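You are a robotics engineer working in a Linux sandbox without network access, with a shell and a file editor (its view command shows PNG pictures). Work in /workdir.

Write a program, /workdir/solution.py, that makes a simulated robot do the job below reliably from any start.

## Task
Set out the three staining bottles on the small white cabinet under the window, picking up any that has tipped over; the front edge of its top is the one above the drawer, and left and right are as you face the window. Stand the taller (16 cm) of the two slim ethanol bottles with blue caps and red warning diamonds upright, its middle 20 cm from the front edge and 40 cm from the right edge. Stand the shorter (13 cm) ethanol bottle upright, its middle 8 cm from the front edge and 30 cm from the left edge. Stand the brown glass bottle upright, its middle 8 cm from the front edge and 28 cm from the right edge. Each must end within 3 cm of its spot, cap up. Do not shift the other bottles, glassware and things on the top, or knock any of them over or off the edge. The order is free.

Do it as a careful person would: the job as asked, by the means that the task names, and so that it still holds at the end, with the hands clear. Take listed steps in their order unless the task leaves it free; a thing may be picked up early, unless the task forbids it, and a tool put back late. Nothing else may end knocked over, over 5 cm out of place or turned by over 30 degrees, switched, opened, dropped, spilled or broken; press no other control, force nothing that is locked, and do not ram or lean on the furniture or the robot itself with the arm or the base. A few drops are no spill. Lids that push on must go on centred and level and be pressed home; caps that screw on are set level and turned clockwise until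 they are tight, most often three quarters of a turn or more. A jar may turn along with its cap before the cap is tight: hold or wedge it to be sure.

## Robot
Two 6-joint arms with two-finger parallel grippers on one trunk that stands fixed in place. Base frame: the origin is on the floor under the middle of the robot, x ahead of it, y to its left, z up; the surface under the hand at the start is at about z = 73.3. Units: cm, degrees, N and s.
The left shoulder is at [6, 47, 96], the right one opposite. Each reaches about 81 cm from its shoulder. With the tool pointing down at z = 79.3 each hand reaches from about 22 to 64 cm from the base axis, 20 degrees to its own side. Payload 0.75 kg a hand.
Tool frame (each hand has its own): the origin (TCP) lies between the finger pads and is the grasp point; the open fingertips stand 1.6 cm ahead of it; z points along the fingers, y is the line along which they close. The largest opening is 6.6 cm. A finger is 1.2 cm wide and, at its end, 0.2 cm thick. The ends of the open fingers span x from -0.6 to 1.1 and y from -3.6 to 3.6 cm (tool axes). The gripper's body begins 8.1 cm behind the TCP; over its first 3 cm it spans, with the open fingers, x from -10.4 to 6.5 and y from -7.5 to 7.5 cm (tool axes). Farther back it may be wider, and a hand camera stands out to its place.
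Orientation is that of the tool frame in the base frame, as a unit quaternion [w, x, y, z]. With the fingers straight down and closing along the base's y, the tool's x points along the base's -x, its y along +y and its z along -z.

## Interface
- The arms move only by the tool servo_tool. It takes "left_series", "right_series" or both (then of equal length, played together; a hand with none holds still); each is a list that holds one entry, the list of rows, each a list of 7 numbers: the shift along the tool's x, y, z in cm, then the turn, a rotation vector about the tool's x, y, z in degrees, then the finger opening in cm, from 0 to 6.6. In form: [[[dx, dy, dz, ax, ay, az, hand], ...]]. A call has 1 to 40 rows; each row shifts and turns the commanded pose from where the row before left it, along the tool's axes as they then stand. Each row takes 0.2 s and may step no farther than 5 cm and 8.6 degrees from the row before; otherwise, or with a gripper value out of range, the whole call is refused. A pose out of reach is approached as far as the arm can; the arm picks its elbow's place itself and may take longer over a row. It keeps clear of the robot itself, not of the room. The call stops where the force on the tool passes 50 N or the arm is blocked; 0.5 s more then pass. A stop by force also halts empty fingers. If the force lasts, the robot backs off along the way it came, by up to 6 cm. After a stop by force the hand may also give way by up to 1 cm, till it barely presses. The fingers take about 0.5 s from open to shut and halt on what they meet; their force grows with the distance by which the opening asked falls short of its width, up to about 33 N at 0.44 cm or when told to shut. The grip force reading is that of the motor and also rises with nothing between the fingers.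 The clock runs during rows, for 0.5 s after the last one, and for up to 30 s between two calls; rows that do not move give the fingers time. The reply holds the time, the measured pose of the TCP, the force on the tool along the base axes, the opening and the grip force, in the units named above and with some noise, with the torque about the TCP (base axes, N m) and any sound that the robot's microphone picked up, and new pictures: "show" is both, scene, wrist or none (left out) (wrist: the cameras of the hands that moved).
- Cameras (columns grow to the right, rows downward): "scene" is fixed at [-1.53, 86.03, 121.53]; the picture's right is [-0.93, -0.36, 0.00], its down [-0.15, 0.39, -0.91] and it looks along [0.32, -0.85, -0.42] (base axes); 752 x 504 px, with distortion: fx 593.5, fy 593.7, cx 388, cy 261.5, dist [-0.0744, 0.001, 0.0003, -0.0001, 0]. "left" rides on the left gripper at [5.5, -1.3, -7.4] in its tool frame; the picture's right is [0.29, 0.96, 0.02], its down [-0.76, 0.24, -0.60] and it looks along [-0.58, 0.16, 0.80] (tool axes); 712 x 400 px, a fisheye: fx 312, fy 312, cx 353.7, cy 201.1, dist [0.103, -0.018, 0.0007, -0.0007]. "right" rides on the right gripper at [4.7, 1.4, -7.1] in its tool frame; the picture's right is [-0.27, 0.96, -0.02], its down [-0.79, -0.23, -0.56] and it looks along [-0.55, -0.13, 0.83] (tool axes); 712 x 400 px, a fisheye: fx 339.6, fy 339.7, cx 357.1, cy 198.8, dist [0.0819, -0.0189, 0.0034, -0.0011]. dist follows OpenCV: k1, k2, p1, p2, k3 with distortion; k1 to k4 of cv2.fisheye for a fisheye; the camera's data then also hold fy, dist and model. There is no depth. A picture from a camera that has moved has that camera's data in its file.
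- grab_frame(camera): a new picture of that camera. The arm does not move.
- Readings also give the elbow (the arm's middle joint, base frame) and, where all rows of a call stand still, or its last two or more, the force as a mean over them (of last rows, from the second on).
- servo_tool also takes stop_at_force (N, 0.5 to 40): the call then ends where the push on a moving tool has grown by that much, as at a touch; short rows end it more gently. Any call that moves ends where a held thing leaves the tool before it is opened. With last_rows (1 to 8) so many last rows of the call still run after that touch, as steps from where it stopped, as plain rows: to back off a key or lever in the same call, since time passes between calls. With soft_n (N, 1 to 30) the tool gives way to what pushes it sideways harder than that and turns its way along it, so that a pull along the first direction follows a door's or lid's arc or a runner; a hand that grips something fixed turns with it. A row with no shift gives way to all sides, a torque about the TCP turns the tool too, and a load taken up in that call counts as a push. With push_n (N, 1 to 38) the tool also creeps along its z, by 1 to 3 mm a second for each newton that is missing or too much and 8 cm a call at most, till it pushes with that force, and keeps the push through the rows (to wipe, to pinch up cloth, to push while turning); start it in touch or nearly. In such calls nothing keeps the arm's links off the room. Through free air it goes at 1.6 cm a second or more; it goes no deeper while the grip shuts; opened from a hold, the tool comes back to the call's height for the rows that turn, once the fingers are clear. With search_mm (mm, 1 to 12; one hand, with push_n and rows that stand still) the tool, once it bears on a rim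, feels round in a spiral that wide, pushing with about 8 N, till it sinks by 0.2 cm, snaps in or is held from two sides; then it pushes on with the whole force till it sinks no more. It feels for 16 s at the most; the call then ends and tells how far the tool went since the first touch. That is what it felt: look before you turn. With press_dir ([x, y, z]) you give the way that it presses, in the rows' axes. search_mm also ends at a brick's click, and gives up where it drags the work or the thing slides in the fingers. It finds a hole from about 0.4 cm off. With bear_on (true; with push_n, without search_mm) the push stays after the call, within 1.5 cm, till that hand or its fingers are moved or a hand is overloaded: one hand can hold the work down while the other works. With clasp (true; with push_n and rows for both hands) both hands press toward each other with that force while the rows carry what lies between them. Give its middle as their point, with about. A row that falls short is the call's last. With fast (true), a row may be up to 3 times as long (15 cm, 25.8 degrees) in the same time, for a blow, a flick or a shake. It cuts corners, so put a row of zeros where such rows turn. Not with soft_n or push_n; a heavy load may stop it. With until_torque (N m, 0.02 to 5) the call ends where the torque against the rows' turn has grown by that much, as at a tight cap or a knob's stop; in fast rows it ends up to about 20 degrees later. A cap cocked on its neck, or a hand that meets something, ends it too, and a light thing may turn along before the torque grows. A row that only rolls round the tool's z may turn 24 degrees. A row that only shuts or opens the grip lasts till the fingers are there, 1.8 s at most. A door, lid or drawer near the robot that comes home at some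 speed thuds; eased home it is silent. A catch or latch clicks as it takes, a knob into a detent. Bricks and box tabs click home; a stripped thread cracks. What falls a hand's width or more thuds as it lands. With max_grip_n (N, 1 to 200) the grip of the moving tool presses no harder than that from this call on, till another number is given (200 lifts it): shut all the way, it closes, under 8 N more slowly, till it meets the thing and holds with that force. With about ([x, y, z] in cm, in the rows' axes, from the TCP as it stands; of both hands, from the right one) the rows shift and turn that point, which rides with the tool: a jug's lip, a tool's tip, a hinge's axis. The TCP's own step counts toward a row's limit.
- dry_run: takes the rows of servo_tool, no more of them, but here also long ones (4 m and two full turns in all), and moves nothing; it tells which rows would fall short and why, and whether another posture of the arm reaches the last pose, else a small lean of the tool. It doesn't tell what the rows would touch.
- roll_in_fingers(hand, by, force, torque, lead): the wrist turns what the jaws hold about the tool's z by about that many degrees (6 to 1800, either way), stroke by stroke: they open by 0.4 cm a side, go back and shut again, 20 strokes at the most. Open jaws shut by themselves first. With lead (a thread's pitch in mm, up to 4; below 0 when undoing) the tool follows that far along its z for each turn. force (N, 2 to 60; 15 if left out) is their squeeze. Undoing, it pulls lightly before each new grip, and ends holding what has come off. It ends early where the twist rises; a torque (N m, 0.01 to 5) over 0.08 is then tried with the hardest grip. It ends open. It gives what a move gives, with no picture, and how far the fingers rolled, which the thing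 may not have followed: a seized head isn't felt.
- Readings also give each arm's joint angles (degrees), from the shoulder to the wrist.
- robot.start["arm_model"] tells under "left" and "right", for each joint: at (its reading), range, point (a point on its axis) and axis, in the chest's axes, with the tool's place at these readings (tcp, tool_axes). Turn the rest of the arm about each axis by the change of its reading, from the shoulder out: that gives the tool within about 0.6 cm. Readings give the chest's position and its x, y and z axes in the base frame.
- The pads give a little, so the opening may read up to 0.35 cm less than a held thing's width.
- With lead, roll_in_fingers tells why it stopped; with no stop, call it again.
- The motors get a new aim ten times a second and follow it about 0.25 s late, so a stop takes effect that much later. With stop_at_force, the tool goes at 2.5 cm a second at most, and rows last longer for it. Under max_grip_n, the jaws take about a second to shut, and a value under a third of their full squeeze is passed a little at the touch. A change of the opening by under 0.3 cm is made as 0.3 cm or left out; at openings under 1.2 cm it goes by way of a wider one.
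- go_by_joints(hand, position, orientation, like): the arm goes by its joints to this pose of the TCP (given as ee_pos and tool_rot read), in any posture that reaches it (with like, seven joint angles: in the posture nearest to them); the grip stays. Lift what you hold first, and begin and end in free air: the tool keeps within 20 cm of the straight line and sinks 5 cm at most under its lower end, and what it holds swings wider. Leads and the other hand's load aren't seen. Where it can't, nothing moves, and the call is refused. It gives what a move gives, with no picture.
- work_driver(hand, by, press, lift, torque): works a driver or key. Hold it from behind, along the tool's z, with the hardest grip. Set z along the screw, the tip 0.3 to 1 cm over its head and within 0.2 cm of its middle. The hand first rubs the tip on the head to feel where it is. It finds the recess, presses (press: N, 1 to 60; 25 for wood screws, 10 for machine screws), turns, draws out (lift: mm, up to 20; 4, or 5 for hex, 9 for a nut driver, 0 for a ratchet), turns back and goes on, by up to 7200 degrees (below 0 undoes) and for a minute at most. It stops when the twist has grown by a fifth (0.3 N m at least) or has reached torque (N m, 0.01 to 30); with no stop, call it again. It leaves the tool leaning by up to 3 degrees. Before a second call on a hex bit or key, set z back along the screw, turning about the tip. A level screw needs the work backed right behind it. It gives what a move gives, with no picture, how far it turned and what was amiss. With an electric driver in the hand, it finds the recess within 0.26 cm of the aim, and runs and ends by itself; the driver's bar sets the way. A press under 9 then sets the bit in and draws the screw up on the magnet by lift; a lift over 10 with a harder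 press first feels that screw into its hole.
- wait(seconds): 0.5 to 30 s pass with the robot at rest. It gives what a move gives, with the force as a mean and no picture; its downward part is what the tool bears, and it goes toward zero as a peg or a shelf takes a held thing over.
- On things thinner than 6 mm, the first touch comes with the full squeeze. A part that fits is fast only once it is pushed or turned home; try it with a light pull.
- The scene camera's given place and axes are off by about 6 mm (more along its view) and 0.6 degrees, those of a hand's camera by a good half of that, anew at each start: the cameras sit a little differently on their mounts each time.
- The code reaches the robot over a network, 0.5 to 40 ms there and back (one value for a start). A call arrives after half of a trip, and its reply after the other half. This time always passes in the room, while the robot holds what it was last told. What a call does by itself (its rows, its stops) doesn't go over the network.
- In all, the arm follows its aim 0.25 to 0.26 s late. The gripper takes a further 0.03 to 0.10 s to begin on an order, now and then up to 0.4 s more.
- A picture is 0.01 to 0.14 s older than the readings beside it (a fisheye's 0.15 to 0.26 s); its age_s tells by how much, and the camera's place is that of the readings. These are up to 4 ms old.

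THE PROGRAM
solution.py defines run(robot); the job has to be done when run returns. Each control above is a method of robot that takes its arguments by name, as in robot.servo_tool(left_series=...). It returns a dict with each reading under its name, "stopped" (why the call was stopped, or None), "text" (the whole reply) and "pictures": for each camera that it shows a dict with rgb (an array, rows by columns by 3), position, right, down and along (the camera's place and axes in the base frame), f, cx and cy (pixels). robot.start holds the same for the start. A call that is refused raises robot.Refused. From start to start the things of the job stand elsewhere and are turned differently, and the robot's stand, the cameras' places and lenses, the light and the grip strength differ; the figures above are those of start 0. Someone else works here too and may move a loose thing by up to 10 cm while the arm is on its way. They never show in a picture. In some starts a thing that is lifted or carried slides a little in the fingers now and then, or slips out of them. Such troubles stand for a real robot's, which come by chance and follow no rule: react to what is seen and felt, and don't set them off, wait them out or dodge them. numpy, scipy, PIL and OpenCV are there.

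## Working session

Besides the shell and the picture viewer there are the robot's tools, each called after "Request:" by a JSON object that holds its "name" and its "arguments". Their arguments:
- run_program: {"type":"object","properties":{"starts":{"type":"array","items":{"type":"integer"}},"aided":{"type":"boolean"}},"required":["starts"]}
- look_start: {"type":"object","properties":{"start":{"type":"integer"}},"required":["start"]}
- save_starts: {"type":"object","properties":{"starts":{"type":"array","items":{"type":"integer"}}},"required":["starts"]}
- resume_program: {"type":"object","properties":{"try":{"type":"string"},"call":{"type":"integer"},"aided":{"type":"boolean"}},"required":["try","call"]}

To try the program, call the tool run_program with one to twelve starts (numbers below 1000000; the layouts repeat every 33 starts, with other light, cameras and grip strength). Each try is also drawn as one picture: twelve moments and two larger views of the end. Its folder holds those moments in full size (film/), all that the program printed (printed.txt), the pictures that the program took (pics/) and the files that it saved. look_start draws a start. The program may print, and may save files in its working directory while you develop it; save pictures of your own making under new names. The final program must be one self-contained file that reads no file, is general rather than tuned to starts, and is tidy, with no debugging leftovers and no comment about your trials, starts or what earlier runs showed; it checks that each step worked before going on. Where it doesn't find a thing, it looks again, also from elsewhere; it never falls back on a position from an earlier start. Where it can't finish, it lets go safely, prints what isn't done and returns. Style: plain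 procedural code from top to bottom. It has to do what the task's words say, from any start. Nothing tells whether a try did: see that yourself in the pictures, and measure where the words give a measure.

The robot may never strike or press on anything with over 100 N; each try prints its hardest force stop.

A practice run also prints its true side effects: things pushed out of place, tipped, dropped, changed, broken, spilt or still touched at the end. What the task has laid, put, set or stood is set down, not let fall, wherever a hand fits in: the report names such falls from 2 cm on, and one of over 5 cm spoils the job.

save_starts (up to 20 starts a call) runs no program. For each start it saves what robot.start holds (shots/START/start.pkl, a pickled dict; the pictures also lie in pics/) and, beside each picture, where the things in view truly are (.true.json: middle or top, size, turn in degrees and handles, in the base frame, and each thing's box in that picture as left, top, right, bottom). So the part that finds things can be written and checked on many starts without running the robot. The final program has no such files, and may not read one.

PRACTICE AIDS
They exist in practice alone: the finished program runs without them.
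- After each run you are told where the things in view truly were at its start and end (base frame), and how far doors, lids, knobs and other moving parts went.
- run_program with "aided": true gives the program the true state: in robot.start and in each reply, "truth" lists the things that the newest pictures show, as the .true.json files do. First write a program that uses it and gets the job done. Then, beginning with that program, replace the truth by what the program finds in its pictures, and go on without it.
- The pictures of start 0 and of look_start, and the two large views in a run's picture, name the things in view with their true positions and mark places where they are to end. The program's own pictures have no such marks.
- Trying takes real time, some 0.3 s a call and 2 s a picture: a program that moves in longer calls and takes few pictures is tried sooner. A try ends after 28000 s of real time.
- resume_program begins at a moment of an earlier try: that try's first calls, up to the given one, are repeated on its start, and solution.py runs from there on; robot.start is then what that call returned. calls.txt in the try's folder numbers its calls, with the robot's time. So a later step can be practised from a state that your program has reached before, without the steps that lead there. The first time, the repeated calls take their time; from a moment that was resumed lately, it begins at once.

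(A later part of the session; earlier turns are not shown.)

```bash
cd /workdir && cat src/p1.py src/p2.py
```

```text
"""Stands the two ethanol bottles and the brown bottle on their spots on the window cabinet.

The hands first survey the top. Its edges and the fingertips in the pictures give the cabinet's
place and correct the arms' readings, and outline models give the bottles and everything else on
it. Each bottle is then moved along a path that is checked for reach and clearance, set down by
touch and measured again. Units: cm and degrees, in the base frame unless stated.
"""
import itertools

import cv2
import numpy as np
from scipy.ndimage import map_coordinates
from scipy.spatial.transform import Rotation

UP = np.array([0.0, 0.0, 1.0])
HANDS = ("right", "left")
SIDE = {"left": 1, "right": -1}
OTHER = {"left": "right", "right": "left"}

# The cabinet's top, and each bottle's spot as distances from the front and the right edge.
TOP_SIZE = np.array([50.9, 80.8])
TOP_HEIGHT = 73.3
TALL, BROWN, SHORT = "tall ethanol bottle", "brown bottle", "short ethanol bottle"
SPOTS = {TALL: (20.0, 40.0), BROWN: (8.0, 28.0), SHORT: (8.0, TOP_SIZE[1] - 30.0)}
WEIGHT = {TALL: 1.5, BROWN: 4.5, SHORT: 1.3}
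NEAR_ENOUGH = 2.0
MOST_ROUNDS = 14

# A thing is a row of numbers: the middle of its upper end, its axis, its height and its diameter.
END, AXIS, HEIGHT, WIDTH = slice(0, 3), slice(3, 6), 6, 7
# The kinds of things on the top. Profiles and colour marks give heights as shares of the height
# and radii as shares of the diameter; the margin covers what stands out beyond the profile.
ETHANOL = {"margin": 0.1, "marks": [("blue", .975, .27), ("blue", 1, .05), ("light", .72, .5),
                                    ("light", .79, .4), ("label", .47, .5), ("label", .63, .5)]}
MEDIA = {"margin": 0.3, "profile": [(0, .5), (.58, .5), (.86, .2), (.89, .23), (1, .23)],
         "marks": [("yellow", .05, .3), ("yellow", .15, .5), ("yellow", .42, .5), ("teal", .94, .23)]}
FLASK = {"margin": 0.3, "profile": [(0, .43), (.07, .5), (.72, .17), (.97, .17), (1, .19)], "marks": []}
KINDS = {
    TALL: {"size": (16.0, 4.4), "profile": [(0, .5), (.77, .5), (.87, .27), (1, .27)],
           "rings": [.95], **ETHANOL},
    SHORT: {"size": (13.0, 4.4), "profile": [(0, .5), (.72, .5), (.84, .27), (1, .27)],
            "rings": [.938], **ETHANOL},
    BROWN: {"size": (15.0, 6.3), "profile": [(0, .5), (.63, .5), (.83, .245), (1, .245)], "margin": 0.2,
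            "rings": [.835, .95],
            "marks": [("dark", .98, .245), ("light", .91, .245), ("dark", .77, .32), ("dark", .62, .5),
                      ("dark", .03, .5)]},
    "lid": {"size": (1.8, 8.5), "profile": [(0, .5), (1, .5)], "margin": 0.0,
            "marks": [("red", 1, .4), ("red", 1, -.4)]},
    "jar": {"size": (15.4, 9.0), "profile": [(0, .5), (.77, .5), (.84, .42), (1, .42)], "margin": 0.1,
            "marks": [("blue", 1, .33), ("blue", 1, -.33)]},
    "beaker": {"size": (12.7, 9.2), "profile": [(0, .47), (.94, .47), (1, .5)], "margin": 0.5, "marks": []},
    "large media bottle": {"size": (22.6, 10.3), **MEDIA},
    "small media bottle": {"size": (18.0, 8.2), **MEDIA},
    "large flask": {"size": (18.3, 10.5), **FLASK},
    "small flask": {"size": (14.5, 8.4), **FLASK}}
LOOK_ALIKES = (["lid"], ["jar"], ["large media bottle", "small media bottle"], [BROWN], [TALL, SHORT],
               ["large flask", "small flask", "beaker"])

# The robot.
SHOULDER = {hand: np.array([6.0, 47.0 * SIDE[hand], 96.0]) for hand in HANDS}
UPPER_ARM, ELBOW_BEND, FOREARM, HAND_LENGTH = 30.585, 11.227, 30.0, 20.0
STAND_FRONT, STAND_HEIGHT = 18.0, 83.3
FRICTION = np.array([(-0.17, 0.0, -0.42, -0.25, -0.3, -0.2), (0.17, 0.6, 0.42, 0.25, 0.17, 0.2)])
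OPEN = 6.6
PAD_CENTRE = np.array([0.15, 0.0, 0.2])
# Cross sections of a finger: tool z, least and greatest x, least and greatest y beyond its pad.
FINGER_SECTIONS = np.array([(1.6, -0.2, 0.8, 0.0, 0.2), (-3.0, -1.8, 1.7, 0.3, 2.2),
                            (-3.5, -1.9, 1.8, 0.3, 3.6), (-4.5, -2.0, 1.9, 0.3, 4.4),
                            (-6.5, -2.2, 2.2, -0.2, 4.4), (-9.0, -2.5, 2.5, -2.0, 4.4)])
# The edges that outline a fingertip in its hand's camera, y again counted from the pad.
FINGER_EDGES = np.array([[(1.5, 1.76, -2.0), (0.78, 0.2, 1.6)],
                         [(0.78, 0.0, 1.6), (-0.2, 0.0, 1.6)],
                         [(-0.2, 0.0, 1.6), (-1.48, 0.35, -2.0)]])
# Balls (x, y, z, radius in the tool frame) that fill a finger, and the rest of the hand.
FINGER_BALLS = np.array([(0.3, 0.3, 1.2, 0.45), (0.2, 0.55, 0.0, 0.7), (0.0, 0.9, -1.6, 1.1),
                         (0.0, 1.5, -3.4, 1.7), (0.0, 2.4, -5.2, 2.1), (0.0, 2.2, -7.6, 2.3)])
HAND_BALLS = np.array([(0.0, -3.4, -9.8, 3.0), (0.0, 0.0, -9.8, 3.0), (0.0, 3.4, -9.8, 3.0),
                       (5.2, -1.2, -7.6, 1.6), (5.2, 1.2, -7.6, 1.6), (3.4, 0.0, -9.5, 1.8),
                       (-4.8, 0.0, -11.8, 2.6), (-8.2, -1.0, -11.4, 2.5), (-8.2, 1.0, -11.4, 2.5),
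                       (0.0, 0.0, -14.5, 3.6), (0.0, 0.0, -19.5, 4.0)])

# What the pictures correct, and how far each value may be off: the cabinet's x, y, z and yaw;
# a camera's shift and turn on its mount; for a hand also its joints' offsets and their sag.
PARTS = {"top": np.arange(0, 4), "scene": np.arange(4, 10),
         "left": np.arange(10, 28), "right": np.arange(28, 46)}
HAND_SPREAD = [0.33] * 3 + [0.3] * 3 + [1.2, 1.0, 1.0, 3.0, 3.0, 3.0] + [0.01, 0.5, 0.5, 1.0, 1.0, 0.5]
SPREAD = np.array([3.0, 3.0, 1.0, 3.0] + [0.5, 0.5, 1.2] + [0.6] * 3 + HAND_SPREAD * 2)
JOINT_PLAY = np.array([0.1, 0.1, 0.1, 0.3, 0.3, 0.3])
BLURS = (4.0, 2.0, 0.8)
CLOSE_BLURS = (9.0, *BLURS)

# Where the hands look from: x, y toward the hand's own side, z, yaw toward the middle, pitch.
PARK = (29, 31, 106, 20, 0)
LOOKOUTS = [(27, 6, 107, 5, -5), (38, 14, 103, 40, 0), (47, 24, 103, 85, 0), PARK]
MORE_LOOKOUTS = [(44, 36, 104, 60, 0), (44, 8, 106, 75, 20), (30, 18, 110, -20, 0), PARK]

# A move's legs, the choices that shape it with their ranges, and the room it may take.
TO_READY, TO_NEAR, TO_GRIP, LIFT, CARRY, LOWER = 0, 1, 2, 3, slice(4, 7), 7
LEG_STEPS = 9
CHOICES = {"pitch": (0, 105), "roll": (-15, 15), "flip": (0, 1), "lower": (0, 2.2),
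           "heading": (-130, 130), "swing": (-170, 170), "hop": (0, 2.5),
           "first x": (-14, 14), "first y": (-14, 14), "first swing": (-60, 60),
           "first tilt": (0, 90), "first hop": (0, 2.5),
           "second x": (-14, 14), "second y": (-14, 14), "second swing": (-60, 60),
           "second tilt": (0, 70), "second hop": (0, 2.5),
           "goal x": (-1, 1), "goal y": (-1, 1),
           "slope": (0.1, 1), "pull": (0, 12)}
# Where a move may end. A bottle that can't go straight to its spot is first stood down nearer
# to it, or, if it lies hemmed in, laid down in open space.
AIMS = {"spot": {"leeway": 1.1, "cost": 0.0, "cost per cm": 0.3},
        "nearer": {"leeway": 25.0, "cost": 1.0, "cost per cm": 0.04},
        "open space": {"leeway": 15.0, "cost": 1.5, "cost per cm": 0.0}}
CARRY_HEIGHT, STAND_OFF, CLEAR_HEIGHT = 1.8, 8.5, 29.0
SLOW, FAST = 1.0, 3.0
JOINT_RANGE = np.array([(-120, -80, 44, -168, 12, -168), (120, 67, 168, 168, 120, 168)])
FIELD_CORNER, FIELD_SHAPE = np.array([0.0, -70.0, 68.0]), (92, 141, 58)


# ---------------------------------------------------------------------------------- geometry

def unit(vectors):
    return vectors / np.maximum(np.linalg.norm(vectors, axis=-1, keepdims=True), 1e-9)


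def turn(axis, degrees):
    """Rotation matrices about the axis "x", "y" or "z"."""
    angle = np.radians(np.asarray(degrees, float))
    k = "xyz".index(axis)
    i, j = (k + 1) % 3, (k + 2) % 3
    matrix = np.zeros(angle.shape + (3, 3))
    matrix[..., k, k] = 1
    matrix[..., i, i] = matrix[..., j, j] = np.cos(angle)
    matrix[..., j, i] = np.sin(angle)
    matrix[..., i, j] = -np.sin(angle)
    return matrix


def rotation(vector):
    return Rotation.from_rotvec(vector, degrees=True).as_matrix()


def rotation_vector(matrix):
    return Rotation.from_matrix(matrix).as_rotvec(degrees=True)


def forward(hand, joints):
    """The TCP, the tool's axes and the elbow at these joint angles."""
    q = np.moveaxis(np.asarray(joints, float), -1, 0)
    waist = turn("z", q[0])
    elbow = SHOULDER[hand] + UPPER_ARM * (waist @ turn("y", q[1] + ELBOW_BEND))[..., 2]
    forearm = waist @ turn("y", q[1] + q[2] - 90)
    axes = forearm @ turn("x", q[3]) @ turn("y", q[4]) @ turn("x", q[5]) @ turn("y", 90)
    return elbow + FOREARM * forearm[..., 0] + HAND_LENGTH * axes[..., 2], axes, elbow


def inverse(hand, tcp, axes, slack=0.5):
    """Joint angles for tool poses, elbow up and wrist bent forward; stretched where out of reach."""
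    wrist = tcp - HAND_LENGTH * axes[..., 2] - SHOULDER[hand]
    span = np.clip(np.linalg.norm(wrist, axis=-1), 5, UPPER_ARM + FOREARM - slack)
    waist = np.degrees(np.arctan2(wrist[..., 1], wrist[..., 0]))
    at_shoulder = np.arccos((UPPER_ARM ** 2 + span ** 2 - FOREARM ** 2) / (2 * UPPER_ARM * span))
    at_elbow = np.arccos((UPPER_ARM ** 2 + FOREARM ** 2 - span ** 2) / (2 * UPPER_ARM * FOREARM))
    shoulder = np.degrees(np.arccos(unit(wrist)[..., 2]) - at_shoulder) - ELBOW_BEND
    elbow = 180 - np.degrees(at_elbow) + ELBOW_BEND
    m = turn("y", 90 - shoulder - elbow) @ turn("z", -waist) @ axes @ turn("y", -90)
    twist = np.arctan2(m[..., 1, 0], -m[..., 2, 0])
    bend = np.arccos(np.clip(m[..., 0, 0], -1, 1))
    roll = np.arctan2(m[..., 0, 1], m[..., 0, 2])
    return np.stack([waist, shoulder, elbow, *np.degrees([twist, bend, roll])], -1)


def joint_errors(fit, hand, joints):
    """How far the joints truly stand from their readings: an offset and a sag under gravity."""
    tcp, axes, elbow = forward(hand, joints)
    wrist = tcp - HAND_LENGTH * axes[..., 2]
    mass = tcp - 11 * axes[..., 2] - 2 * axes[..., 0]
    across = turn("z", joints[..., 0])[..., 1]
    forearm = unit(wrist - elbow)
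    hinges = [(SHOULDER[hand], UP, 1), (SHOULDER[hand], across, 40), (elbow, across, 30),
              (wrist, forearm, 9), (wrist, unit(np.cross(forearm, axes[..., 2])), 9),
              (wrist, axes[..., 2], 2)]
    load = np.stack([np.sum(np.cross(mass - point, -UP) * axis, -1) / lever
                     for point, axis, lever in hinges], -1)
    return fit[PARTS[hand][6:12]] + fit[PARTS[hand][12:]] * load


def read_joints(world, hand):
    """An arm's six joint readings, with the signs of the right arm."""
    mirror = -SIDE[hand]
    return np.delete(world["reply"][hand + "_joint angles"], 2) * [mirror, 1, 1, mirror, 1, mirror]


def true_joints(world, hand):
    joints = read_joints(world, hand)
    return joints + joint_errors(world["fit"], hand, joints)


def tool_pose(world, hand):
    return forward(hand, true_joints(world, hand))[:2]


def arm_balls(hand, joints, opening):
    """Centres and radii of balls that fill the fingers, the hand and the forearm."""
    tcp, axes, elbow = forward(hand, joints)
    finger = FINGER_BALLS + [0, opening / 2, 0, 0]
    balls = np.vstack([finger, finger * [1, -1, 1, 1], HAND_BALLS])
    centres = tcp[..., None, :] + balls[:, :3] @ np.swapaxes(axes, -1, -2)
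    forearm = np.linspace(tcp - HAND_LENGTH * axes[..., 2], elbow, 7, axis=-2)[..., 1:, :]
    return np.concatenate([centres, forearm], -2), np.r_[balls[:, 3], [3.6] * 6]


def on_top(fit, from_front, from_right):
    """Points of the cabinet's top at these distances from its front and right edge."""
    x, y, z, yaw = fit[PARTS["top"]]
    flat = np.stack([from_front, from_right], -1) - TOP_SIZE / 2
    return flat @ turn("z", yaw)[:, :2].T + [x, y, z]


def edge_distances(fit, points):
    """The points' distances from the front and the right edge of the top."""
    x, y, z, yaw = fit[PARTS["top"]]
    return (points - [x, y, z]) @ turn("z", yaw)[:, :2] + TOP_SIZE / 2


def top_height(world):
    return world["fit"][PARTS["top"][2]]


# ----------------------------------------------------------------------------------- cameras

def project(picture, pose, points):
    """Pixels of points, for a camera at pose = (position, axes)."""
    x, y, z = np.moveaxis((points - pose[0]) @ pose[1], -1, 0)
    k = picture["dist"]
    if picture["model"] == "fisheye":
        radius = np.hypot(x, y) + 1e-9
        angle = np.arctan2(radius, z)
        a2 = np.minimum(angle, 1.5) ** 2
        scale = angle * (1 + a2 * (k[0] + a2 * (k[1] + a2 * (k[2] + a2 * k[3])))) / radius
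        x, y = x * scale, y * scale
    else:
        x, y = x / np.maximum(z, 1), y / np.maximum(z, 1)
        r2 = np.minimum(x * x + y * y, 1.5)
        scale = 1 + r2 * (k[0] + r2 * (k[1] + r2 * k[4]))
        x, y = (x * scale + 2 * k[2] * x * y + k[3] * (r2 + 2 * x * x),
                y * scale + k[2] * (r2 + 2 * y * y) + 2 * k[3] * x * y)
    pixels = np.stack([x * picture["f"] + picture["cx"], y * picture["fy"] + picture["cy"]], -1)
    return np.clip(pixels, -5000, 5000)


def sample(image, pixels):
    """The image's values at a two-dimensional array of pixels; 0 outside of it."""
    return cv2.remap(image, np.ascontiguousarray(pixels, np.float32), None, cv2.INTER_LINEAR)


def view_poses(view, fit, play):
    """The corrected poses of a view's camera and of the tool that it rides on."""
    name, mount = view["camera"], fit[PARTS[view["camera"]]]
    position, axes = view["mount"]
    position, axes = position + axes @ mount[:3], axes @ rotation(mount[3:6])
    if name == "scene":
        return (position, axes), None
    tcp, tool, _ = forward(name, view["joints"] + joint_errors(fit, name, view["joints"]) + play)
    return (tcp + tool @ position, tool @ axes), (tcp, tool)


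def free_pixels(world, view, margin):
    """1 where the picture shows the room and not the robot."""
    picture = view["picture"]
    pose, tool = view_poses(view, world["fit"], view["play"])
    robot = np.zeros(picture["rgb"].shape[:2], np.uint8)
    for hand, (joints, opening) in view["arms"].items():
        if hand == view["camera"]:
            steps = np.linspace(FINGER_SECTIONS[:-1], FINGER_SECTIONS[1:], 3, False, axis=1)
            sections = np.vstack([*steps, FINGER_SECTIONS[-1:]])
            for side in (1, -1):
                corners = np.array([[(x, side * (opening / 2 + y), s[0]) for x in s[1:3] for y in s[3:]]
                                    for s in sections])
                pixels = project(picture, pose, tool[0] + corners @ tool[1].T).astype(np.int32)
                for pair in zip(pixels[:-1], pixels[1:]):
                    cv2.fillConvexPoly(robot, cv2.convexHull(np.vstack(pair)), 1)
        else:
            centres, radii = arm_balls(hand, joints, opening)
            upper_arm = np.linspace(SHOULDER[hand], centres[-1], 10)
            centres = np.vstack([centres, upper_arm, SHOULDER[hand], SHOULDER[hand] - 9 * UP])
            radii = np.r_[radii, [3.0] * 10, 6.0, 9.0] + 0.5
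            depths = (centres - pose[0]) @ pose[1][:, 2]
            sizes = picture["f"] * radii / np.linalg.norm(centres - pose[0], axis=1)
            for pixel, size in zip(project(picture, pose, centres[depths > 3]), sizes[depths > 3]):
                cv2.circle(robot, (int(pixel[0]), int(pixel[1])), int(1.15 * size), 1, -1)
    free = 1 - cv2.dilate(robot, np.ones((2 * margin + 1, 2 * margin + 1), np.uint8))
    if picture["model"] == "fisheye":
        rows, columns = np.indices(free.shape)
        free[np.hypot(columns - picture["cx"], rows - picture["cy"]) > 1.15 * picture["f"]] = 0
    return free.astype(np.float32)


def take_view(world, camera):
    """A new picture of the robot at rest, with what is needed to place its camera."""
    world["reply"] = world["robot"].wait(seconds=0.5)
    picture = world["robot"].grab_frame(camera=camera)["pictures"][camera]
    position = np.array(picture["position"], float)
    axes = rotation(rotation_vector(np.array([picture[k] for k in ("right", "down", "along")]).T))
    view = {"camera": camera, "picture": picture, "mount": (position, axes), "play": np.zeros(6), "detail": 1,
            "arms": {h: (read_joints(world, h), world["reply"][h + "_width"]) for h in HANDS},
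            "white": cv2.GaussianBlur(picture["rgb"].min(2).astype(np.float32), (0, 0), 0.9)}
    if camera != "scene":
        view["joints"] = read_joints(world, camera)
        tcp, tool, _ = forward(camera, view["joints"])
        view["mount"] = (tool.T @ (position - tcp), tool.T @ axes)
    view["pose"] = view_poses(view, world["fit"], view["play"])[0]
    view["free"] = free_pixels(world, view, 4 if world["calibrated"] else 18)
    return view


def top_outline(inset=0.0):
    """Points round the top, counter-clockwise, as distances from its edges, and their tangents."""
    corners = inset + np.array([(0, 0), (1, 0), (1, 1), (0, 1), (0, 0)]) * (TOP_SIZE - 2 * inset)
    sides = [np.linspace(a, b, count)[1:-1]
             for a, b, count in zip(corners[:-1], corners[1:], (40, 64, 40, 64))]
    return np.vstack(sides), unit(np.vstack([np.gradient(side, axis=0) for side in sides]))


def known_edges(view, fit, play, ahead=0.0):
    """Pixels along the top's edges and the fingertips, with the bright side on their left."""
    pose, tool = view_poses(view, fit, play)
    places, tangents = top_outline()
    points = on_top(fit, *(places + ahead * tangents).T)
    if tool:
        ends = FINGER_EDGES + [0, view["arms"][view["camera"]][1] / 2, 0]
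        ends = np.vstack([ends[:, ::-1], ends * [1, -1, 1]])
        shares = np.linspace(0.15, 0.85, 6)[:, None, None] + ahead / 4
        tips = (ends[:, 0] + shares * (ends[:, 1] - ends[:, 0])).reshape(-1, 3)
        points = np.vstack([points, tool[0] + tips @ tool[1].T])
    return project(view["picture"], pose, points), points


def top_colour(view, fit, image):
    """The value that the bare top has in an image of this view."""
    grid = np.meshgrid(np.arange(3, TOP_SIZE[0] - 2), np.arange(3, TOP_SIZE[1] - 2))
    pixels = project(view["picture"], view["pose"], on_top(fit, *grid))
    seen = sample(view["free"], pixels) > 0.99
    if seen.sum() < 30:
        return np.maximum(np.percentile(image, 75, axis=(0, 1)), 1)
    white = sample(view["white"], pixels)[seen]
    return np.maximum(np.median(sample(image, pixels)[seen][white >= np.percentile(white, 30)], 0), 1)


def measure_edges(view, fit, span):
    """Seeks each known edge within span pixels: where the top's white first ends."""
    pixels, points = known_edges(view, fit, view["play"])
    tangents = unit(known_edges(view, fit, view["play"], 0.1)[0] - pixels)
    normals = tangents @ [[0, 1], [-1, 0]]
    steps = np.arange(-span - 4, span + 5)
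    lines = pixels[:, None] + steps[:, None] * normals[:, None]
    white = sample(view["white"], lines) / top_colour(view, fit, view["white"])
    white = np.minimum.accumulate(white, 1)
    count = len(top_outline()[0])
    usable = np.vstack([sample(view["free"], lines[:count]),
                        sample(np.ones_like(view["free"]), lines)[count:]]) > 0.99
    eye = view["pose"][0]
    over_stand = eye[0] + (points[:, 0] - eye[0]) * (eye[2] - STAND_HEIGHT) / (eye[2] - fit[2])
    usable[:count] &= over_stand[:count, None] > STAND_FRONT
    if view["camera"] != "scene" and view["arms"][view["camera"]][1] < OPEN - 0.2:
        usable[count:] = False
    fall = white[:, 3:-5] - white[:, 5:-3]
    valid = usable[:, :-8] & usable[:, 8:] & (white[:, :-8] > 0.6) & (white[:, :-8] - white[:, 8:] > 0.1)
    valid[count:] &= white[count:, 8:] < 0.45
    best = np.argmax(fall * valid * np.exp(-(steps[4:-4] / span) ** 2), 1)
    rows, inner = np.arange(len(best)), np.clip(best, 1, 2 * span - 1)
    before, peak, after = (fall[rows, inner + k] for k in (-1, 0, 1))
    found = valid[rows, inner] & (peak > 0.05) & (peak >= before) & (peak >= after)
    shift = inner - span + 0.5 * (after - before) / np.maximum(2 * peak - before - after, 1e-6)
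    return pixels + np.where(found, shift, 0)[:, None] * normals, normals * found[:, None]


def register(world, views, spans):
    """Updates the cabinet's place and the robot's errors from the known edges in new views."""
    before, fit = world["fit"], world["fit"].copy()
    for span in spans:
        information = world["information"].copy()
        gradient = information @ (fit - before)
        plays = []
        for view in views:
            found, normals = measure_edges(view, fit, span)

            def misses(values, play):
                return np.sum((known_edges(view, values, play)[0] - found) * normals, 1)

            miss = misses(fit, view["play"])
            weight = 0.5 / np.sqrt(1 + (4 * miss / span) ** 2) / max(1, span / 8)
            slopes = np.zeros((len(miss), len(fit)))
            for i in np.r_[PARTS["top"], PARTS[view["camera"]]]:
                slopes[:, i] = weight * (misses(fit + np.eye(len(fit))[i] / 100, view["play"]) - miss) * 100
            by_play = np.zeros((len(miss), 6))
            if view["camera"] != "scene":
                by_play = slopes[:, PARTS[view["camera"]][6:12]]
            solve = np.linalg.inv(by_play.T @ by_play + np.diag(JOINT_PLAY ** -2))
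            pull = by_play.T @ (weight * miss) + view["play"] / JOINT_PLAY ** 2
            coupling = by_play.T @ slopes
            information += slopes.T @ slopes - coupling.T @ solve @ coupling
            gradient += slopes.T @ (weight * miss) - coupling.T @ solve @ pull
            plays.append((solve @ pull, solve @ coupling))
            view["edge hits"] = np.sum(normals.any(1) & (abs(miss) < 1.5))
        step = -np.linalg.solve(information, gradient)
        fit += step
        world["fit"] = fit
        for view, (own, coupled) in zip(views, plays):
            view["play"] = view["play"] - own - coupled @ step
            view["pose"] = view_poses(view, fit, view["play"])[0]
            view["free"] = free_pixels(world, view, max(3, span // 2))
    world["information"] = information


def find_cabinet(world, views):
    """A first place for the top: the rectangle that is white inside and darker all round."""
    xs, ys = np.arange(0.0, 121), np.arange(-90.0, 91)
    plane = np.stack([*np.meshgrid(xs, ys), np.full((len(ys), len(xs)), TOP_HEIGHT)], -1)
    total, count = 0, 1e-3
    for view in views:
        pixels = project(view["picture"], view["pose"], plane)
        seen, white = sample(view["free"], pixels), sample(view["white"], pixels)
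        if seen.sum() > 100:
            total = total + seen * np.minimum(white / max(np.percentile(white[seen > 0], 90), 1), 1)
            count = count + seen
    white = (total / count).astype(np.float32)
    centres = np.stack(np.meshgrid(np.arange(38.0, 76), np.arange(-30.0, 31)), -1).reshape(-1, 1, 2)
    best = (-np.inf, None)
    for yaw in np.arange(-24, 25, 1.5):
        inner, outer = ((top_outline(inset)[0] - TOP_SIZE / 2) @ turn("z", yaw)[:2, :2].T
                        + centres - [xs[0], ys[0]] for inset in (2.5, -2.5))
        contrast = np.mean(sample(white, inner) - sample(white, outer), 1)
        if contrast.max() > best[0]:
            best = (contrast.max(), [*centres[contrast.argmax(), 0], TOP_HEIGHT, yaw])
    world["fit"] = np.zeros(len(SPREAD))
    world["fit"][PARTS["top"]] = best[1]
    world["information"] = np.diag(SPREAD ** -2)
    register(world, views, (30, 24, 18, 12, 8, 5, 4))
    world["calibrated"] = np.median([view["edge hits"] for view in views]) > 50
    world["information"][PARTS["top"], PARTS["top"]] += 1e6
    world["white"] = {}
```

```bash
cd /workdir && cat src/p3.py
```

```text
# ------------------------------------------------------------------------------------ things

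def axis_of(things):
    return unit(things[..., AXIS])


def along_axis(things, share):
    """The point of the axis at this share of the height."""
    return things[..., END] + ((share - 1) * things[..., HEIGHT])[..., None] * axis_of(things)


def is_lying(thing):
    return axis_of(thing)[2] < 0.7


def radius_at(name, shares):
    return np.interp(shares, *np.transpose(KINDS[name]["profile"]))


def distance_to(name, thing, points):
    """How far the points lie outside of a thing."""
    shares = (np.arange(12) + 0.5) / 12
    offsets = points - along_axis(thing, 0)
    axial = (offsets @ axis_of(thing))[..., None]
    radial = np.linalg.norm(offsets - axial * axis_of(thing), axis=-1, keepdims=True)
    outward = radial - radius_at(name, shares) * thing[WIDTH]
    lengthwise = abs(axial - shares * thing[HEIGHT]) - thing[HEIGHT] / 24
    return np.where(lengthwise > 0, np.sqrt(np.maximum(outward, 0) ** 2 + lengthwise ** 2), outward).min(-1)


def describe(world, view):
    """Adds maps of the marks' colours, and of sharp edges with their doubled direction."""
    rgb = view["picture"]["rgb"].astype(np.float32)
    rgb /= world["white"].setdefault(view["camera"], top_colour(view, world["fit"], rgb))
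    red, green, blue = cv2.split(cv2.GaussianBlur(rgb, (0, 0), 1.0))
    total = red + green + blue + 0.25
    shades = {"label": np.minimum(blue - red, 2 * (blue - green)) / total / 0.08,
              "red": (red - np.maximum(green, blue)) / total / 0.12,
              "yellow": (np.minimum(red, green) - blue) / total / 0.05,
              "teal": np.minimum(green - red, 4 * green - 3 * blue - red) / total / 0.06,
              "dark": (0.7 - green) / 0.16,
              "light": (green - abs(blue - red)) / 0.25}
    shades["blue"] = cv2.dilate(shades["label"], np.ones((5, 5)))
    view["colours"] = {name: np.clip(shade - 1, 0, 1) for name, shade in shades.items()}
    smooth = cv2.GaussianBlur(np.sqrt(rgb + 0.1), (0, 0), 0.8)
    smooth = 0.5 * smooth + 0.5 * smooth.mean(2, keepdims=True)
    dx, dy = (cv2.Scharr(smooth, -1, *order, scale=1 / 32) for order in ((1, 0), (0, 1)))
    doubled = np.dstack([np.mean(dx * dx - dy * dy, 2), np.mean(2 * dx * dy, 2)])
    strength = np.sqrt(np.linalg.norm(doubled, axis=2))
    ridge = np.maximum(strength - 0.8 * cv2.GaussianBlur(strength, (0, 0), 2.5), 0)
    scale = cv2.dilate(ridge, np.ones((3, 3))) + 1.5 * np.median(strength) + 0.001
    edges = unit(doubled) * (ridge / scale * view["free"])[..., None]
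    view["edges"] = {blur: cv2.GaussianBlur(edges, (0, 0), blur) * float(np.hypot(1, blur))
                     for blur in CLOSE_BLURS}


def facing_axes(things, eye):
    """Each thing's foot, its axes with x toward the eye and z along it, and the eye's place in them.

    The axes are scaled by the thing's diameter and height."""
    foot, axis = along_axis(things, 0), axis_of(things)
    side = unit(np.cross(axis, eye - foot))
    axes = np.stack([np.cross(side, axis), side, axis], 1)
    size = things[:, [WIDTH, WIDTH, HEIGHT]]
    return foot[:, None], axes * size[..., None], np.sum(axes * (eye - foot)[:, None], 2) / size


def around(height, radius, angle):
    return np.stack(np.broadcast_arrays(radius * np.cos(angle), radius * np.sin(angle), height), -1)


def outline(name, things, view):
    """Pixels along the things' sides and rims, the outlines' directions there, and which show."""
    foot, axes, eye = facing_axes(things, view["pose"][0])
    away, _, above = eye.T[..., None]
    profile = np.array(KINDS[name]["profile"])
    rises = np.diff(np.vstack([(0, 0), profile, (1, 0)]), axis=0)
    heights = np.repeat(np.linspace(0, 1, view["detail"] * int(KINDS[name]["size"][0]) + 2)[1:-1], 2)
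    radii = radius_at(name, heights)
    up, out = rises[np.searchsorted(profile[:, 0], heights)].T
    cosines = (radii + out / up * (above - heights)) / away
    angles = np.arccos(np.clip(cosines, -1, 1)) * (-1) ** np.arange(len(heights))
    parts = [(around(heights, radii, angles), around(1, out / up, angles), abs(cosines) < 1)]
    angles = np.tile(np.linspace(0, 2 * np.pi, 7 + 7 * view["detail"], endpoint=False), (len(things), 1))
    for height in KINDS[name].get("rings", []):
        radius = radius_at(name, height)
        parts.append((around(height, radius, angles), around(0, 1, angles + np.pi / 2),
                      away * np.cos(angles) > radius + 0.15 * abs(above - height)))
    for (height, radius), below, beyond in zip(profile, rises[:-1], rises[1:]):
        if below[0] * beyond[1] < below[1] * beyond[0]:
            low, high = (up * (away * np.cos(angles) - radius) > out * (above - height)
                         for up, out in (below, beyond))
            parts.append((around(height, radius, angles), around(0, 1, angles + np.pi / 2),
                          low | high if height == 1 else low != high))
    points, tangents, shown = (np.concatenate(part, 1) for part in zip(*parts))
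    pixels, ahead = (project(view["picture"], view["pose"], foot + local @ axes)
                     for local in (points, points + 0.002 * tangents))
    return pixels, unit(ahead - pixels), shown


def edge_score(name, things, views, blur):
    """How well edges in the pictures follow each thing's outline, from about 0 to 1."""
    total, count = 0, 0
    for view in views:
        pixels, tangents, shown = outline(name, things, view)
        seen = sample(view["free"], pixels) * shown
        edges, x, y = sample(view["edges"][blur], pixels), tangents[..., 0], tangents[..., 1]
        match = edges[..., 0] * (y * y - x * x) - edges[..., 1] * 2 * x * y
        total += np.sum(seen * np.clip(match, -0.3, 1.2), 1)
        count += np.sum(0.85 * seen + 0.15 * shown, 1)
    return total / count


def colour_score(name, things, views):
    """How well each thing's marks have their colours; a label may face away, so it only adds."""
    totals = {mark[0]: np.zeros((2, len(things))) for mark in KINDS[name]["marks"]}
    if not totals:
        return np.zeros(len(things))
    for view in views:
        foot, axes, _ = facing_axes(things, view["pose"][0])
        for colour, height, radius in KINDS[name]["marks"]:
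            points = foot + around(height, radius, np.array([-0.8, 0, 0.8])) @ axes
            pixels = project(view["picture"], view["pose"], points)
            seen = sample(view["free"], pixels)
            totals[colour] += np.mean([seen * sample(view["colours"][colour], pixels), 0.9 * seen + 0.1], 2)
    shares = {colour: np.tanh(4 * found / seen) for colour, (found, seen) in totals.items()}
    return (0.3 + 0.1 * shares.pop("label", 0)) * np.prod(list(shares.values()), 0)


def change(end=(0, 0, 0), axis=(0, 0, 0), height=0, width=0):
    return np.array([*end, *axis, height, width], float)


def freedoms(name, thing):
    """The ways in which a guess at a resting thing may be wrong: its place, heading and size."""
    height, width = thing[[HEIGHT, WIDTH]] * (0.04 if KINDS[name]["marks"] else 0.015)
    longer = change(end=UP * height * (not is_lying(thing)), height=height)
    wider = change(end=UP * width / 2 * is_lying(thing), width=width)
    sizes = [longer + wider, wider / 4] if name in (TALL, SHORT) else [longer, wider]
    shifts = [change(end=shift) for shift in np.diag([0.8, 0.8, 0.06])]
    return np.array(shifts + [change(axis=0.09 * np.cross(UP, axis_of(thing)))] + sizes)


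def refine(name, thing, changes, views, blurs=BLURS, rounds=4):
    """The thing, changed to fit the pictures best, and its score."""
    random = np.random.default_rng(0)
    mean, spread = np.zeros(len(changes)), np.eye(len(changes))
    for blur in np.repeat(blurs, rounds):
        tries = random.multivariate_normal(mean, spread, 60 * rounds)
        things = thing + tries @ changes
        off_size = np.maximum(abs(things[:, HEIGHT] / KINDS[name]["size"][0] - 1) - 0.09, 0)
        scores = edge_score(name, things, views, blur) - 0.002 * np.sum(tries ** 2, 1) - 4 * off_size
        if blur == blurs[0]:
            scores += colour_score(name, things, views)
        best = tries[np.argsort(-scores)[:len(tries) // 8]]
        mean, spread = best.mean(0), 0.75 * np.cov(best.T) + 0.25 * spread
    things = thing + mean[None] @ changes
    return things[0], (edge_score(name, things, views, blurs[-1]) + colour_score(name, things, views))[0]


def guesses(world, name, views):
    """The likeliest places of a thing, standing and lying, beside the things already found."""
    (height, width), marks = KINDS[name]["size"], KINDS[name]["marks"]
    grid = np.meshgrid(*(np.arange(0.5, size, 0.9) for size in TOP_SIZE))
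    places = on_top(world["fit"], *grid).reshape(-1, 3)
    for other, thing in world["things"].items():
        if other == "lid":
            places[distance_to(other, thing, places) < 1, 2] = thing[END][2]
        else:
            places = places[distance_to(other, thing, places) > (0.5 if name in SPOTS else width / 2 - 1)]
    places = np.pad(places, ((0, 0), (0, 5)))
    standing = np.vstack([places + scale * change(UP * height, UP, height, width)
                          for scale in ((0.94, 1, 1.06) if marks else (1,))])
    groups = [standing[np.argsort(-colour_score(name, standing, views))[:400 if marks else None]]]
    if name in SPOTS:
        places[:, 2] = top_height(world) + width / 2
        caps = sum(sample(view["colours"][marks[0][0]] * view["free"],
                          project(view["picture"], view["pose"], places[None, :, END]))[0] for view in views)
        places = places[np.argsort(-caps)[:min(120, np.sum(caps >= 0.3 * caps.max()))]]
        groups.append(np.vstack([places + change(axis=heading, height=height, width=width)
                                 for heading in turn("z", np.arange(0, 360, 8))[..., 0]]))
    found = []
    for things in groups:
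        scores = edge_score(name, things, views, BLURS[0]) + colour_score(name, things, views)
        middles = along_axis(things, 0.5)
        for _ in range(3 if marks else 4):
            best = scores.argmax()
            if scores[best] > (0.2 if marks else 0):
                found.append(things[best])
                scores[np.linalg.norm(middles - middles[best], axis=1) < 2.5] = -1
    return found


def overlap(things):
    """Whether any two of these things, the lid aside, take up the same place."""
    solid = [(name, thing) for name, thing in things.items() if name != "lid"]
    return any(distance_to(*first, along_axis(second[1], np.linspace(0.1, 0.7, 5))).min() < 0.5
               for first, second in itertools.permutations(solid, 2))


def find_things(world, views):
    """Finds the things on the top; each takes its pixels out of the search for the rest."""
    world["things"] = {}
    views = [dict(view, free=view["free"].copy()) for view in views]
    for names in LOOK_ALIKES:
        choices = [(0, {})]
        for name in names:
            fits = [refine(name, guess, freedoms(name, guess), views, rounds=2)
                    for guess in guesses(world, name, views)]
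            choices += [(total + score, {**chosen, name: thing}) for total, chosen in choices
                        for thing, score in fits if score > (0.35 if KINDS[name]["marks"] else 0.07)]
        choices.sort(key=lambda choice: -choice[0])
        chosen = next(chosen for _, chosen in choices if not chosen or not overlap({**world["things"], **chosen}))
        for name, thing in chosen.items():
            if name in SPOTS:
                thing = refine(name, thing, freedoms(name, thing), views)[0]
            world["things"][name] = thing
            for view in views:
                pixels, _, shown = outline(name, thing[None], view)
                hull = cv2.convexHull(pixels[shown].astype(np.int32))
                cv2.fillConvexPoly(view["free"], hull, 0)
                cv2.polylines(view["free"], [hull], True, 0, 5)
```

```bash
cd /workdir && cat src/p4.py
```

```text
# ---------------------------------------------------------------------------------- planning

def tool_axes(yaw, pitch):
    """The tool's axes with the fingers pitched from straight down toward the heading yaw."""
    return turn("z", yaw) @ turn("y", 180 - np.asarray(pitch))


def lookout_joints(hand, lookout):
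    x, y, z, yaw, pitch = lookout
    return inverse(hand, np.array([x, y * SIDE[hand], z]), tool_axes(-yaw * SIDE[hand], pitch))


def spot_of(world, name):
    return on_top(world["fit"], *SPOTS[name])


def clearance_field(world, name, hand):
    """On a grid of 1 cm, the distance to the other things, the other arm, the stand and the room."""
    grid = np.moveaxis(np.indices(FIELD_SHAPE), 0, -1) + FIELD_CORNER
    from_front, from_right = np.moveaxis(edge_distances(world["fit"], grid), -1, 0)
    stand = np.hypot(np.maximum(grid[..., 0] - STAND_FRONT, 0), np.maximum(grid[..., 2] - STAND_HEIGHT, 0))
    field = np.min([stand, TOP_SIZE[0] + 2 - from_front, from_right + 26, TOP_SIZE[1] + 24 - from_right], 0)
    for other, thing in world["things"].items():
        if other != name:
            near = np.linalg.norm(grid[:, :, 0, :2] - along_axis(thing, 0.5)[:2], axis=-1) < 18
            field[near] = np.minimum(field[near], distance_to(other, thing, grid[near]) - KINDS[other]["margin"])
    for centre, radius in zip(*arm_balls(OTHER[hand], true_joints(world, OTHER[hand]), OPEN)):
        near = np.linalg.norm(grid[:, :, 0, :2] - centre[:2], axis=-1) < 15
        field[near] = np.minimum(field[near], np.linalg.norm(grid[near] - centre, axis=-1) - radius - 2)
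    return field


def clearance_at(field, points):
    return map_coordinates(field, np.moveaxis(points - FIELD_CORNER, -1, 0), order=1, mode="nearest")


def grip_width(name, thing):
    return thing[WIDTH] * (2 * radius_at(name, 1) if name == BROWN else 1)


def grip_height(name, thing, pitch, lower):
    """How far from its foot a bottle is held: the wide one by its neck, the others by the body."""
    sine, cosine = np.sin(np.radians(pitch)), np.cos(np.radians(pitch))
    fingers_below = np.maximum(1.6 * cosine + 0.8 * sine, 1.2 * sine)
    if name == BROWN:
        return KINDS[name]["profile"][2][0] * thing[HEIGHT] + fingers_below + 0.25
    return KINDS[name]["profile"][1][0] * thing[HEIGHT] - 1.2 - lower


def lay_out(world, move, choice):
    """The paths that arrays of choices stand for: the joints and the bottle's pose along each leg."""
    name, hand, thing = move["name"], move["hand"], move["thing"]
    zero, lying, laid_down = np.zeros_like(choice["pitch"]), is_lying(thing), move["aim"] == "open space"
    pitch = choice["pitch"] if lying else 0.8 * choice["pitch"]
    held_at = grip_height(name, thing, pitch, choice["lower"] * (3.4 if laid_down else 1))
    grip = tool_axes(lying * choice["roll"], pitch) @ turn("z", 180 * (lying * choice["flip"] > 0.5))
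    heading = np.degrees(np.arctan2(*axis_of(thing)[1::-1])) + zero if lying else choice["heading"]
    start = along_axis(thing, held_at / thing[HEIGHT])[:, :2]
    resting = 0 if lying else along_axis(thing, 0)[2] - top_height(world)
    offset = np.stack([choice["goal x"], choice["goal y"]], -1) * AIMS[move["aim"]]["leeway"]
    goal = offset + (start if laid_down else spot_of(world, name)[:2])

    # Each key holds the held point's x and y, the bottle's height over the top, its heading and tilt.
    first = np.column_stack([start, resting + zero, heading, 90 * lying + zero])
    last = np.column_stack([goal, zero, heading + choice["swing"], 90 * laid_down + zero])
    raised = np.eye(5)[2]
    carried = [first, first + raised * (CARRY_HEIGHT + choice["hop"][:, None])]
    for via, share in (("first", 1 / 3), ("second", 2 / 3)):
        key = first + share * (last - first)
        key[:, [0, 1, 3]] += np.stack([choice[via + " x"], choice[via + " y"], choice[via + " swing"]], -1)
        key[:, 2] = CARRY_HEIGHT + choice[via + " hop"]
        key[:, 4] = 90 if laid_down else lying * choice[via + " tilt"]
        carried.append(key)
    carried += [last + raised * CARRY_HEIGHT, last]
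    fingers = (turn("z", first[:, 3]) @ turn("y", first[:, 4]) @ grip)[..., 2]
    near, ready = first.copy(), first.copy()
    near[:, :3] += STAND_OFF * unit(UP * choice["slope"][:, None] - fingers)
    ready[:, :2] = near[:, :2] + unit(SHOULDER[hand][:2] - start) * choice["pull"][:, None]
    ready[:, 2] = near[:, 2] + 9
    keys = np.stack([ready, near, *carried, last + raised * 12], 1)

    x, y, lift, heading, tilt = np.moveaxis(np.linspace(keys[:, :-1], keys[:, 1:], LEG_STEPS, axis=2), -1, 0)
    frames = turn("z", heading) @ turn("y", tilt)
    to_grip = held_at[:, None, None, None] * frames[..., 2]
    z = top_height(world) + lift + to_grip[..., 2] + thing[WIDTH] / 2 * np.sin(np.radians(tilt))
    held, axes = np.stack([x, y, z], -1), frames @ grip[:, None, None]
    joints = inverse(hand, held - axes @ PAD_CENTRE, axes)
    to_ready = np.linspace(lookout_joints(hand, PARK), joints[:, :1, 0], LEG_STEPS, axis=2)
    return {"legs": np.concatenate([to_ready, joints], 1), "held at": held_at,
            "feet": (held - to_grip)[:, 2:7], "frames": frames[:, 2:7],
            "offset": np.linalg.norm(offset, axis=1)}


def joint_margin(joints):
    return np.minimum(joints - JOINT_RANGE[0], JOINT_RANGE[1] - joints)


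def crowding(room):
    """A cost that fades with growing room and rises steadily where there is none."""
    return np.exp(-np.maximum(room, 0)) - 2 * np.minimum(room, 0)


def rate(world, move, choice, paths):
    """Each path's cost, and its least clearance; that is far below 0 where the arm can't follow."""
    name, thing, joints = move["name"], move["thing"], paths["legs"]
    fingers = 2 * len(FINGER_BALLS)
    centres, radii = arm_balls(move["hand"], joints, OPEN)
    over_top = centres[..., 2] - radii - top_height(world)
    over_top[..., :fingers] = 1.5 + 4 * over_top[..., :fingers]
    gaps = np.minimum(clearance_at(move["field"], centres) - radii, over_top + 0.5).min((2, 3))
    beside = distance_to(name, thing, centres[:, :TO_GRIP, ::2]) - radii
    gaps[:, :TO_GRIP] = np.minimum(gaps[:, :TO_GRIP], beside.min((2, 3)))
    in_palm = distance_to(name, thing, centres[:, LIFT, 0, fingers:]) - radii[fingers:]
    gaps[:, LIFT] = np.minimum(gaps[:, LIFT], in_palm.min(1) + 1)
    gaps[:, TO_READY] -= 1.5

    shares = np.linspace(0, 1, 5)[:, None]
    skin = around(shares * thing[HEIGHT], radius_at(name, shares) * thing[WIDTH], np.arange(8) * np.pi / 4)
    points = paths["feet"][..., None, :] + skin.reshape(-1, 3) @ np.swapaxes(paths["frames"], -1, -2)
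    bottle_gaps = clearance_at(move["field"], points).min(3)
    over = edge_distances(world["fit"], points[:, 1:].mean(3))
    bottle_gaps[:, 1:] = np.minimum(bottle_gaps[:, 1:], np.minimum(over, TOP_SIZE - over).min(3) - 1)
    tight_at_first = np.maximum(1.2 - bottle_gaps[:, 0, 0], 0)
    clearance = np.minimum(gaps.min(1), bottle_gaps.min((1, 2)) + tight_at_first)

    steps = abs(np.diff(joints, axis=2))
    margins = np.minimum(joint_margin(joints).min(2), 50 - steps.max(2))
    strain = crowding(margins / [5, 3, 10, 8, 10, 8])
    cost = (crowding(gaps / 0.8).sum(1) + crowding(bottle_gaps).mean(2).sum(1)
            + 0.5 * (strain.max(1) + strain.mean(1)).sum(1) + 0.0003 * steps.sum((1, 2, 3))
            + 0.006 * np.linalg.norm(np.diff(paths["feet"], axis=2), axis=-1).sum((1, 2))
            + 0.15 * (choice["hop"] + choice["first hop"] + choice["second hop"]) + 0.005 * abs(choice["roll"])
            + AIMS[move["aim"]]["cost"] + AIMS[move["aim"]]["cost per cm"] * paths["offset"])
    if name == BROWN:
        cost += 0.4 * (np.maximum(90 - choice["pitch"], 0) / 40) ** 2
    if move["aim"] == "open space":
        cap = paths["feet"][:, -1, -1] + thing[HEIGHT] * paths["frames"][:, -1, -1, :, 2]
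        cost += crowding((clearance_at(move["field"], cap + 8 * UP) - 5) / 1.5)
    clearance[margins.min((1, 2)) < 0] = -10
    return cost + 3 * (clearance < 0), clearance


def plan_move(world, name, hand, aim):
    """The best way found to move a bottle with this hand, by breeding the cheapest of many choices."""
    move = {"name": name, "hand": hand, "aim": aim, "thing": world["things"][name],
            "field": clearance_field(world, name, hand)}
    random = world["random"]
    low, high = np.transpose(list(CHOICES.values()))
    detours = np.array([key.endswith((" x", " y", "hop", "roll")) for key in CHOICES])
    tries = random.uniform(low, high, (800, len(low)))
    tries[:, detours] *= random.uniform(0, 1, (len(tries), 1))
    for generation in range(24):
        choice = dict(zip(CHOICES, tries.T))
        paths = lay_out(world, move, choice)
        cost, clearance = rate(world, move, choice, paths)
        if generation == 6 and cost.min() > 14:
            break
        order = np.argsort(cost)
        postures = (2 * (choice["flip"] > 0.5) + (paths["legs"][:, LOWER, -1, 3] > 0))[order]
        parents = tries[order[:24] if generation > 13 else np.hstack([order[postures == k][:8] for k in range(4)])]
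        mothers, fathers = parents[random.integers(len(parents), size=(2, 200))]
        children = np.where(random.random(mothers.shape) < 0.15, fathers, mothers)
        nudges = random.normal(0, 0.2 * 0.93 ** generation, mothers.shape) * (high - low)
        children += nudges * (random.random(mothers.shape) < 0.25)
        tries = np.vstack([parents, np.clip(children, low, high)])
    best = cost.argmin()
    return {**move, **{key: values[best] for key, values in paths.items()}, "choice": {k: v[best] for k, v in choice.items()},
            "cost": cost[best], "clearance": clearance[best]}


def choose_move(world, names):
    """The first good move for one of these bottles, else the best one that keeps clear, else None."""
    moves = []
    for aim in AIMS:
        for name in names:
            thing = world["things"][name]
            away = np.linalg.norm((thing[END] - spot_of(world, name))[:2])
            if aim == "open space" and (name == BROWN or not is_lying(thing)):
                continue
            for hand in sorted(HANDS, key=lambda hand: -SIDE[hand] * thing[END][1]):
                move = plan_move(world, name, hand, aim)
                if move["clearance"] > 0.2 and (aim == "spot" or is_lying(thing) or move["offset"] < away - 6):
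                    if move["cost"] < 3 + AIMS[aim]["cost"]:
                        return move
                    moves.append(move)
    return min(moves, key=lambda move: move["cost"], default=None)
```

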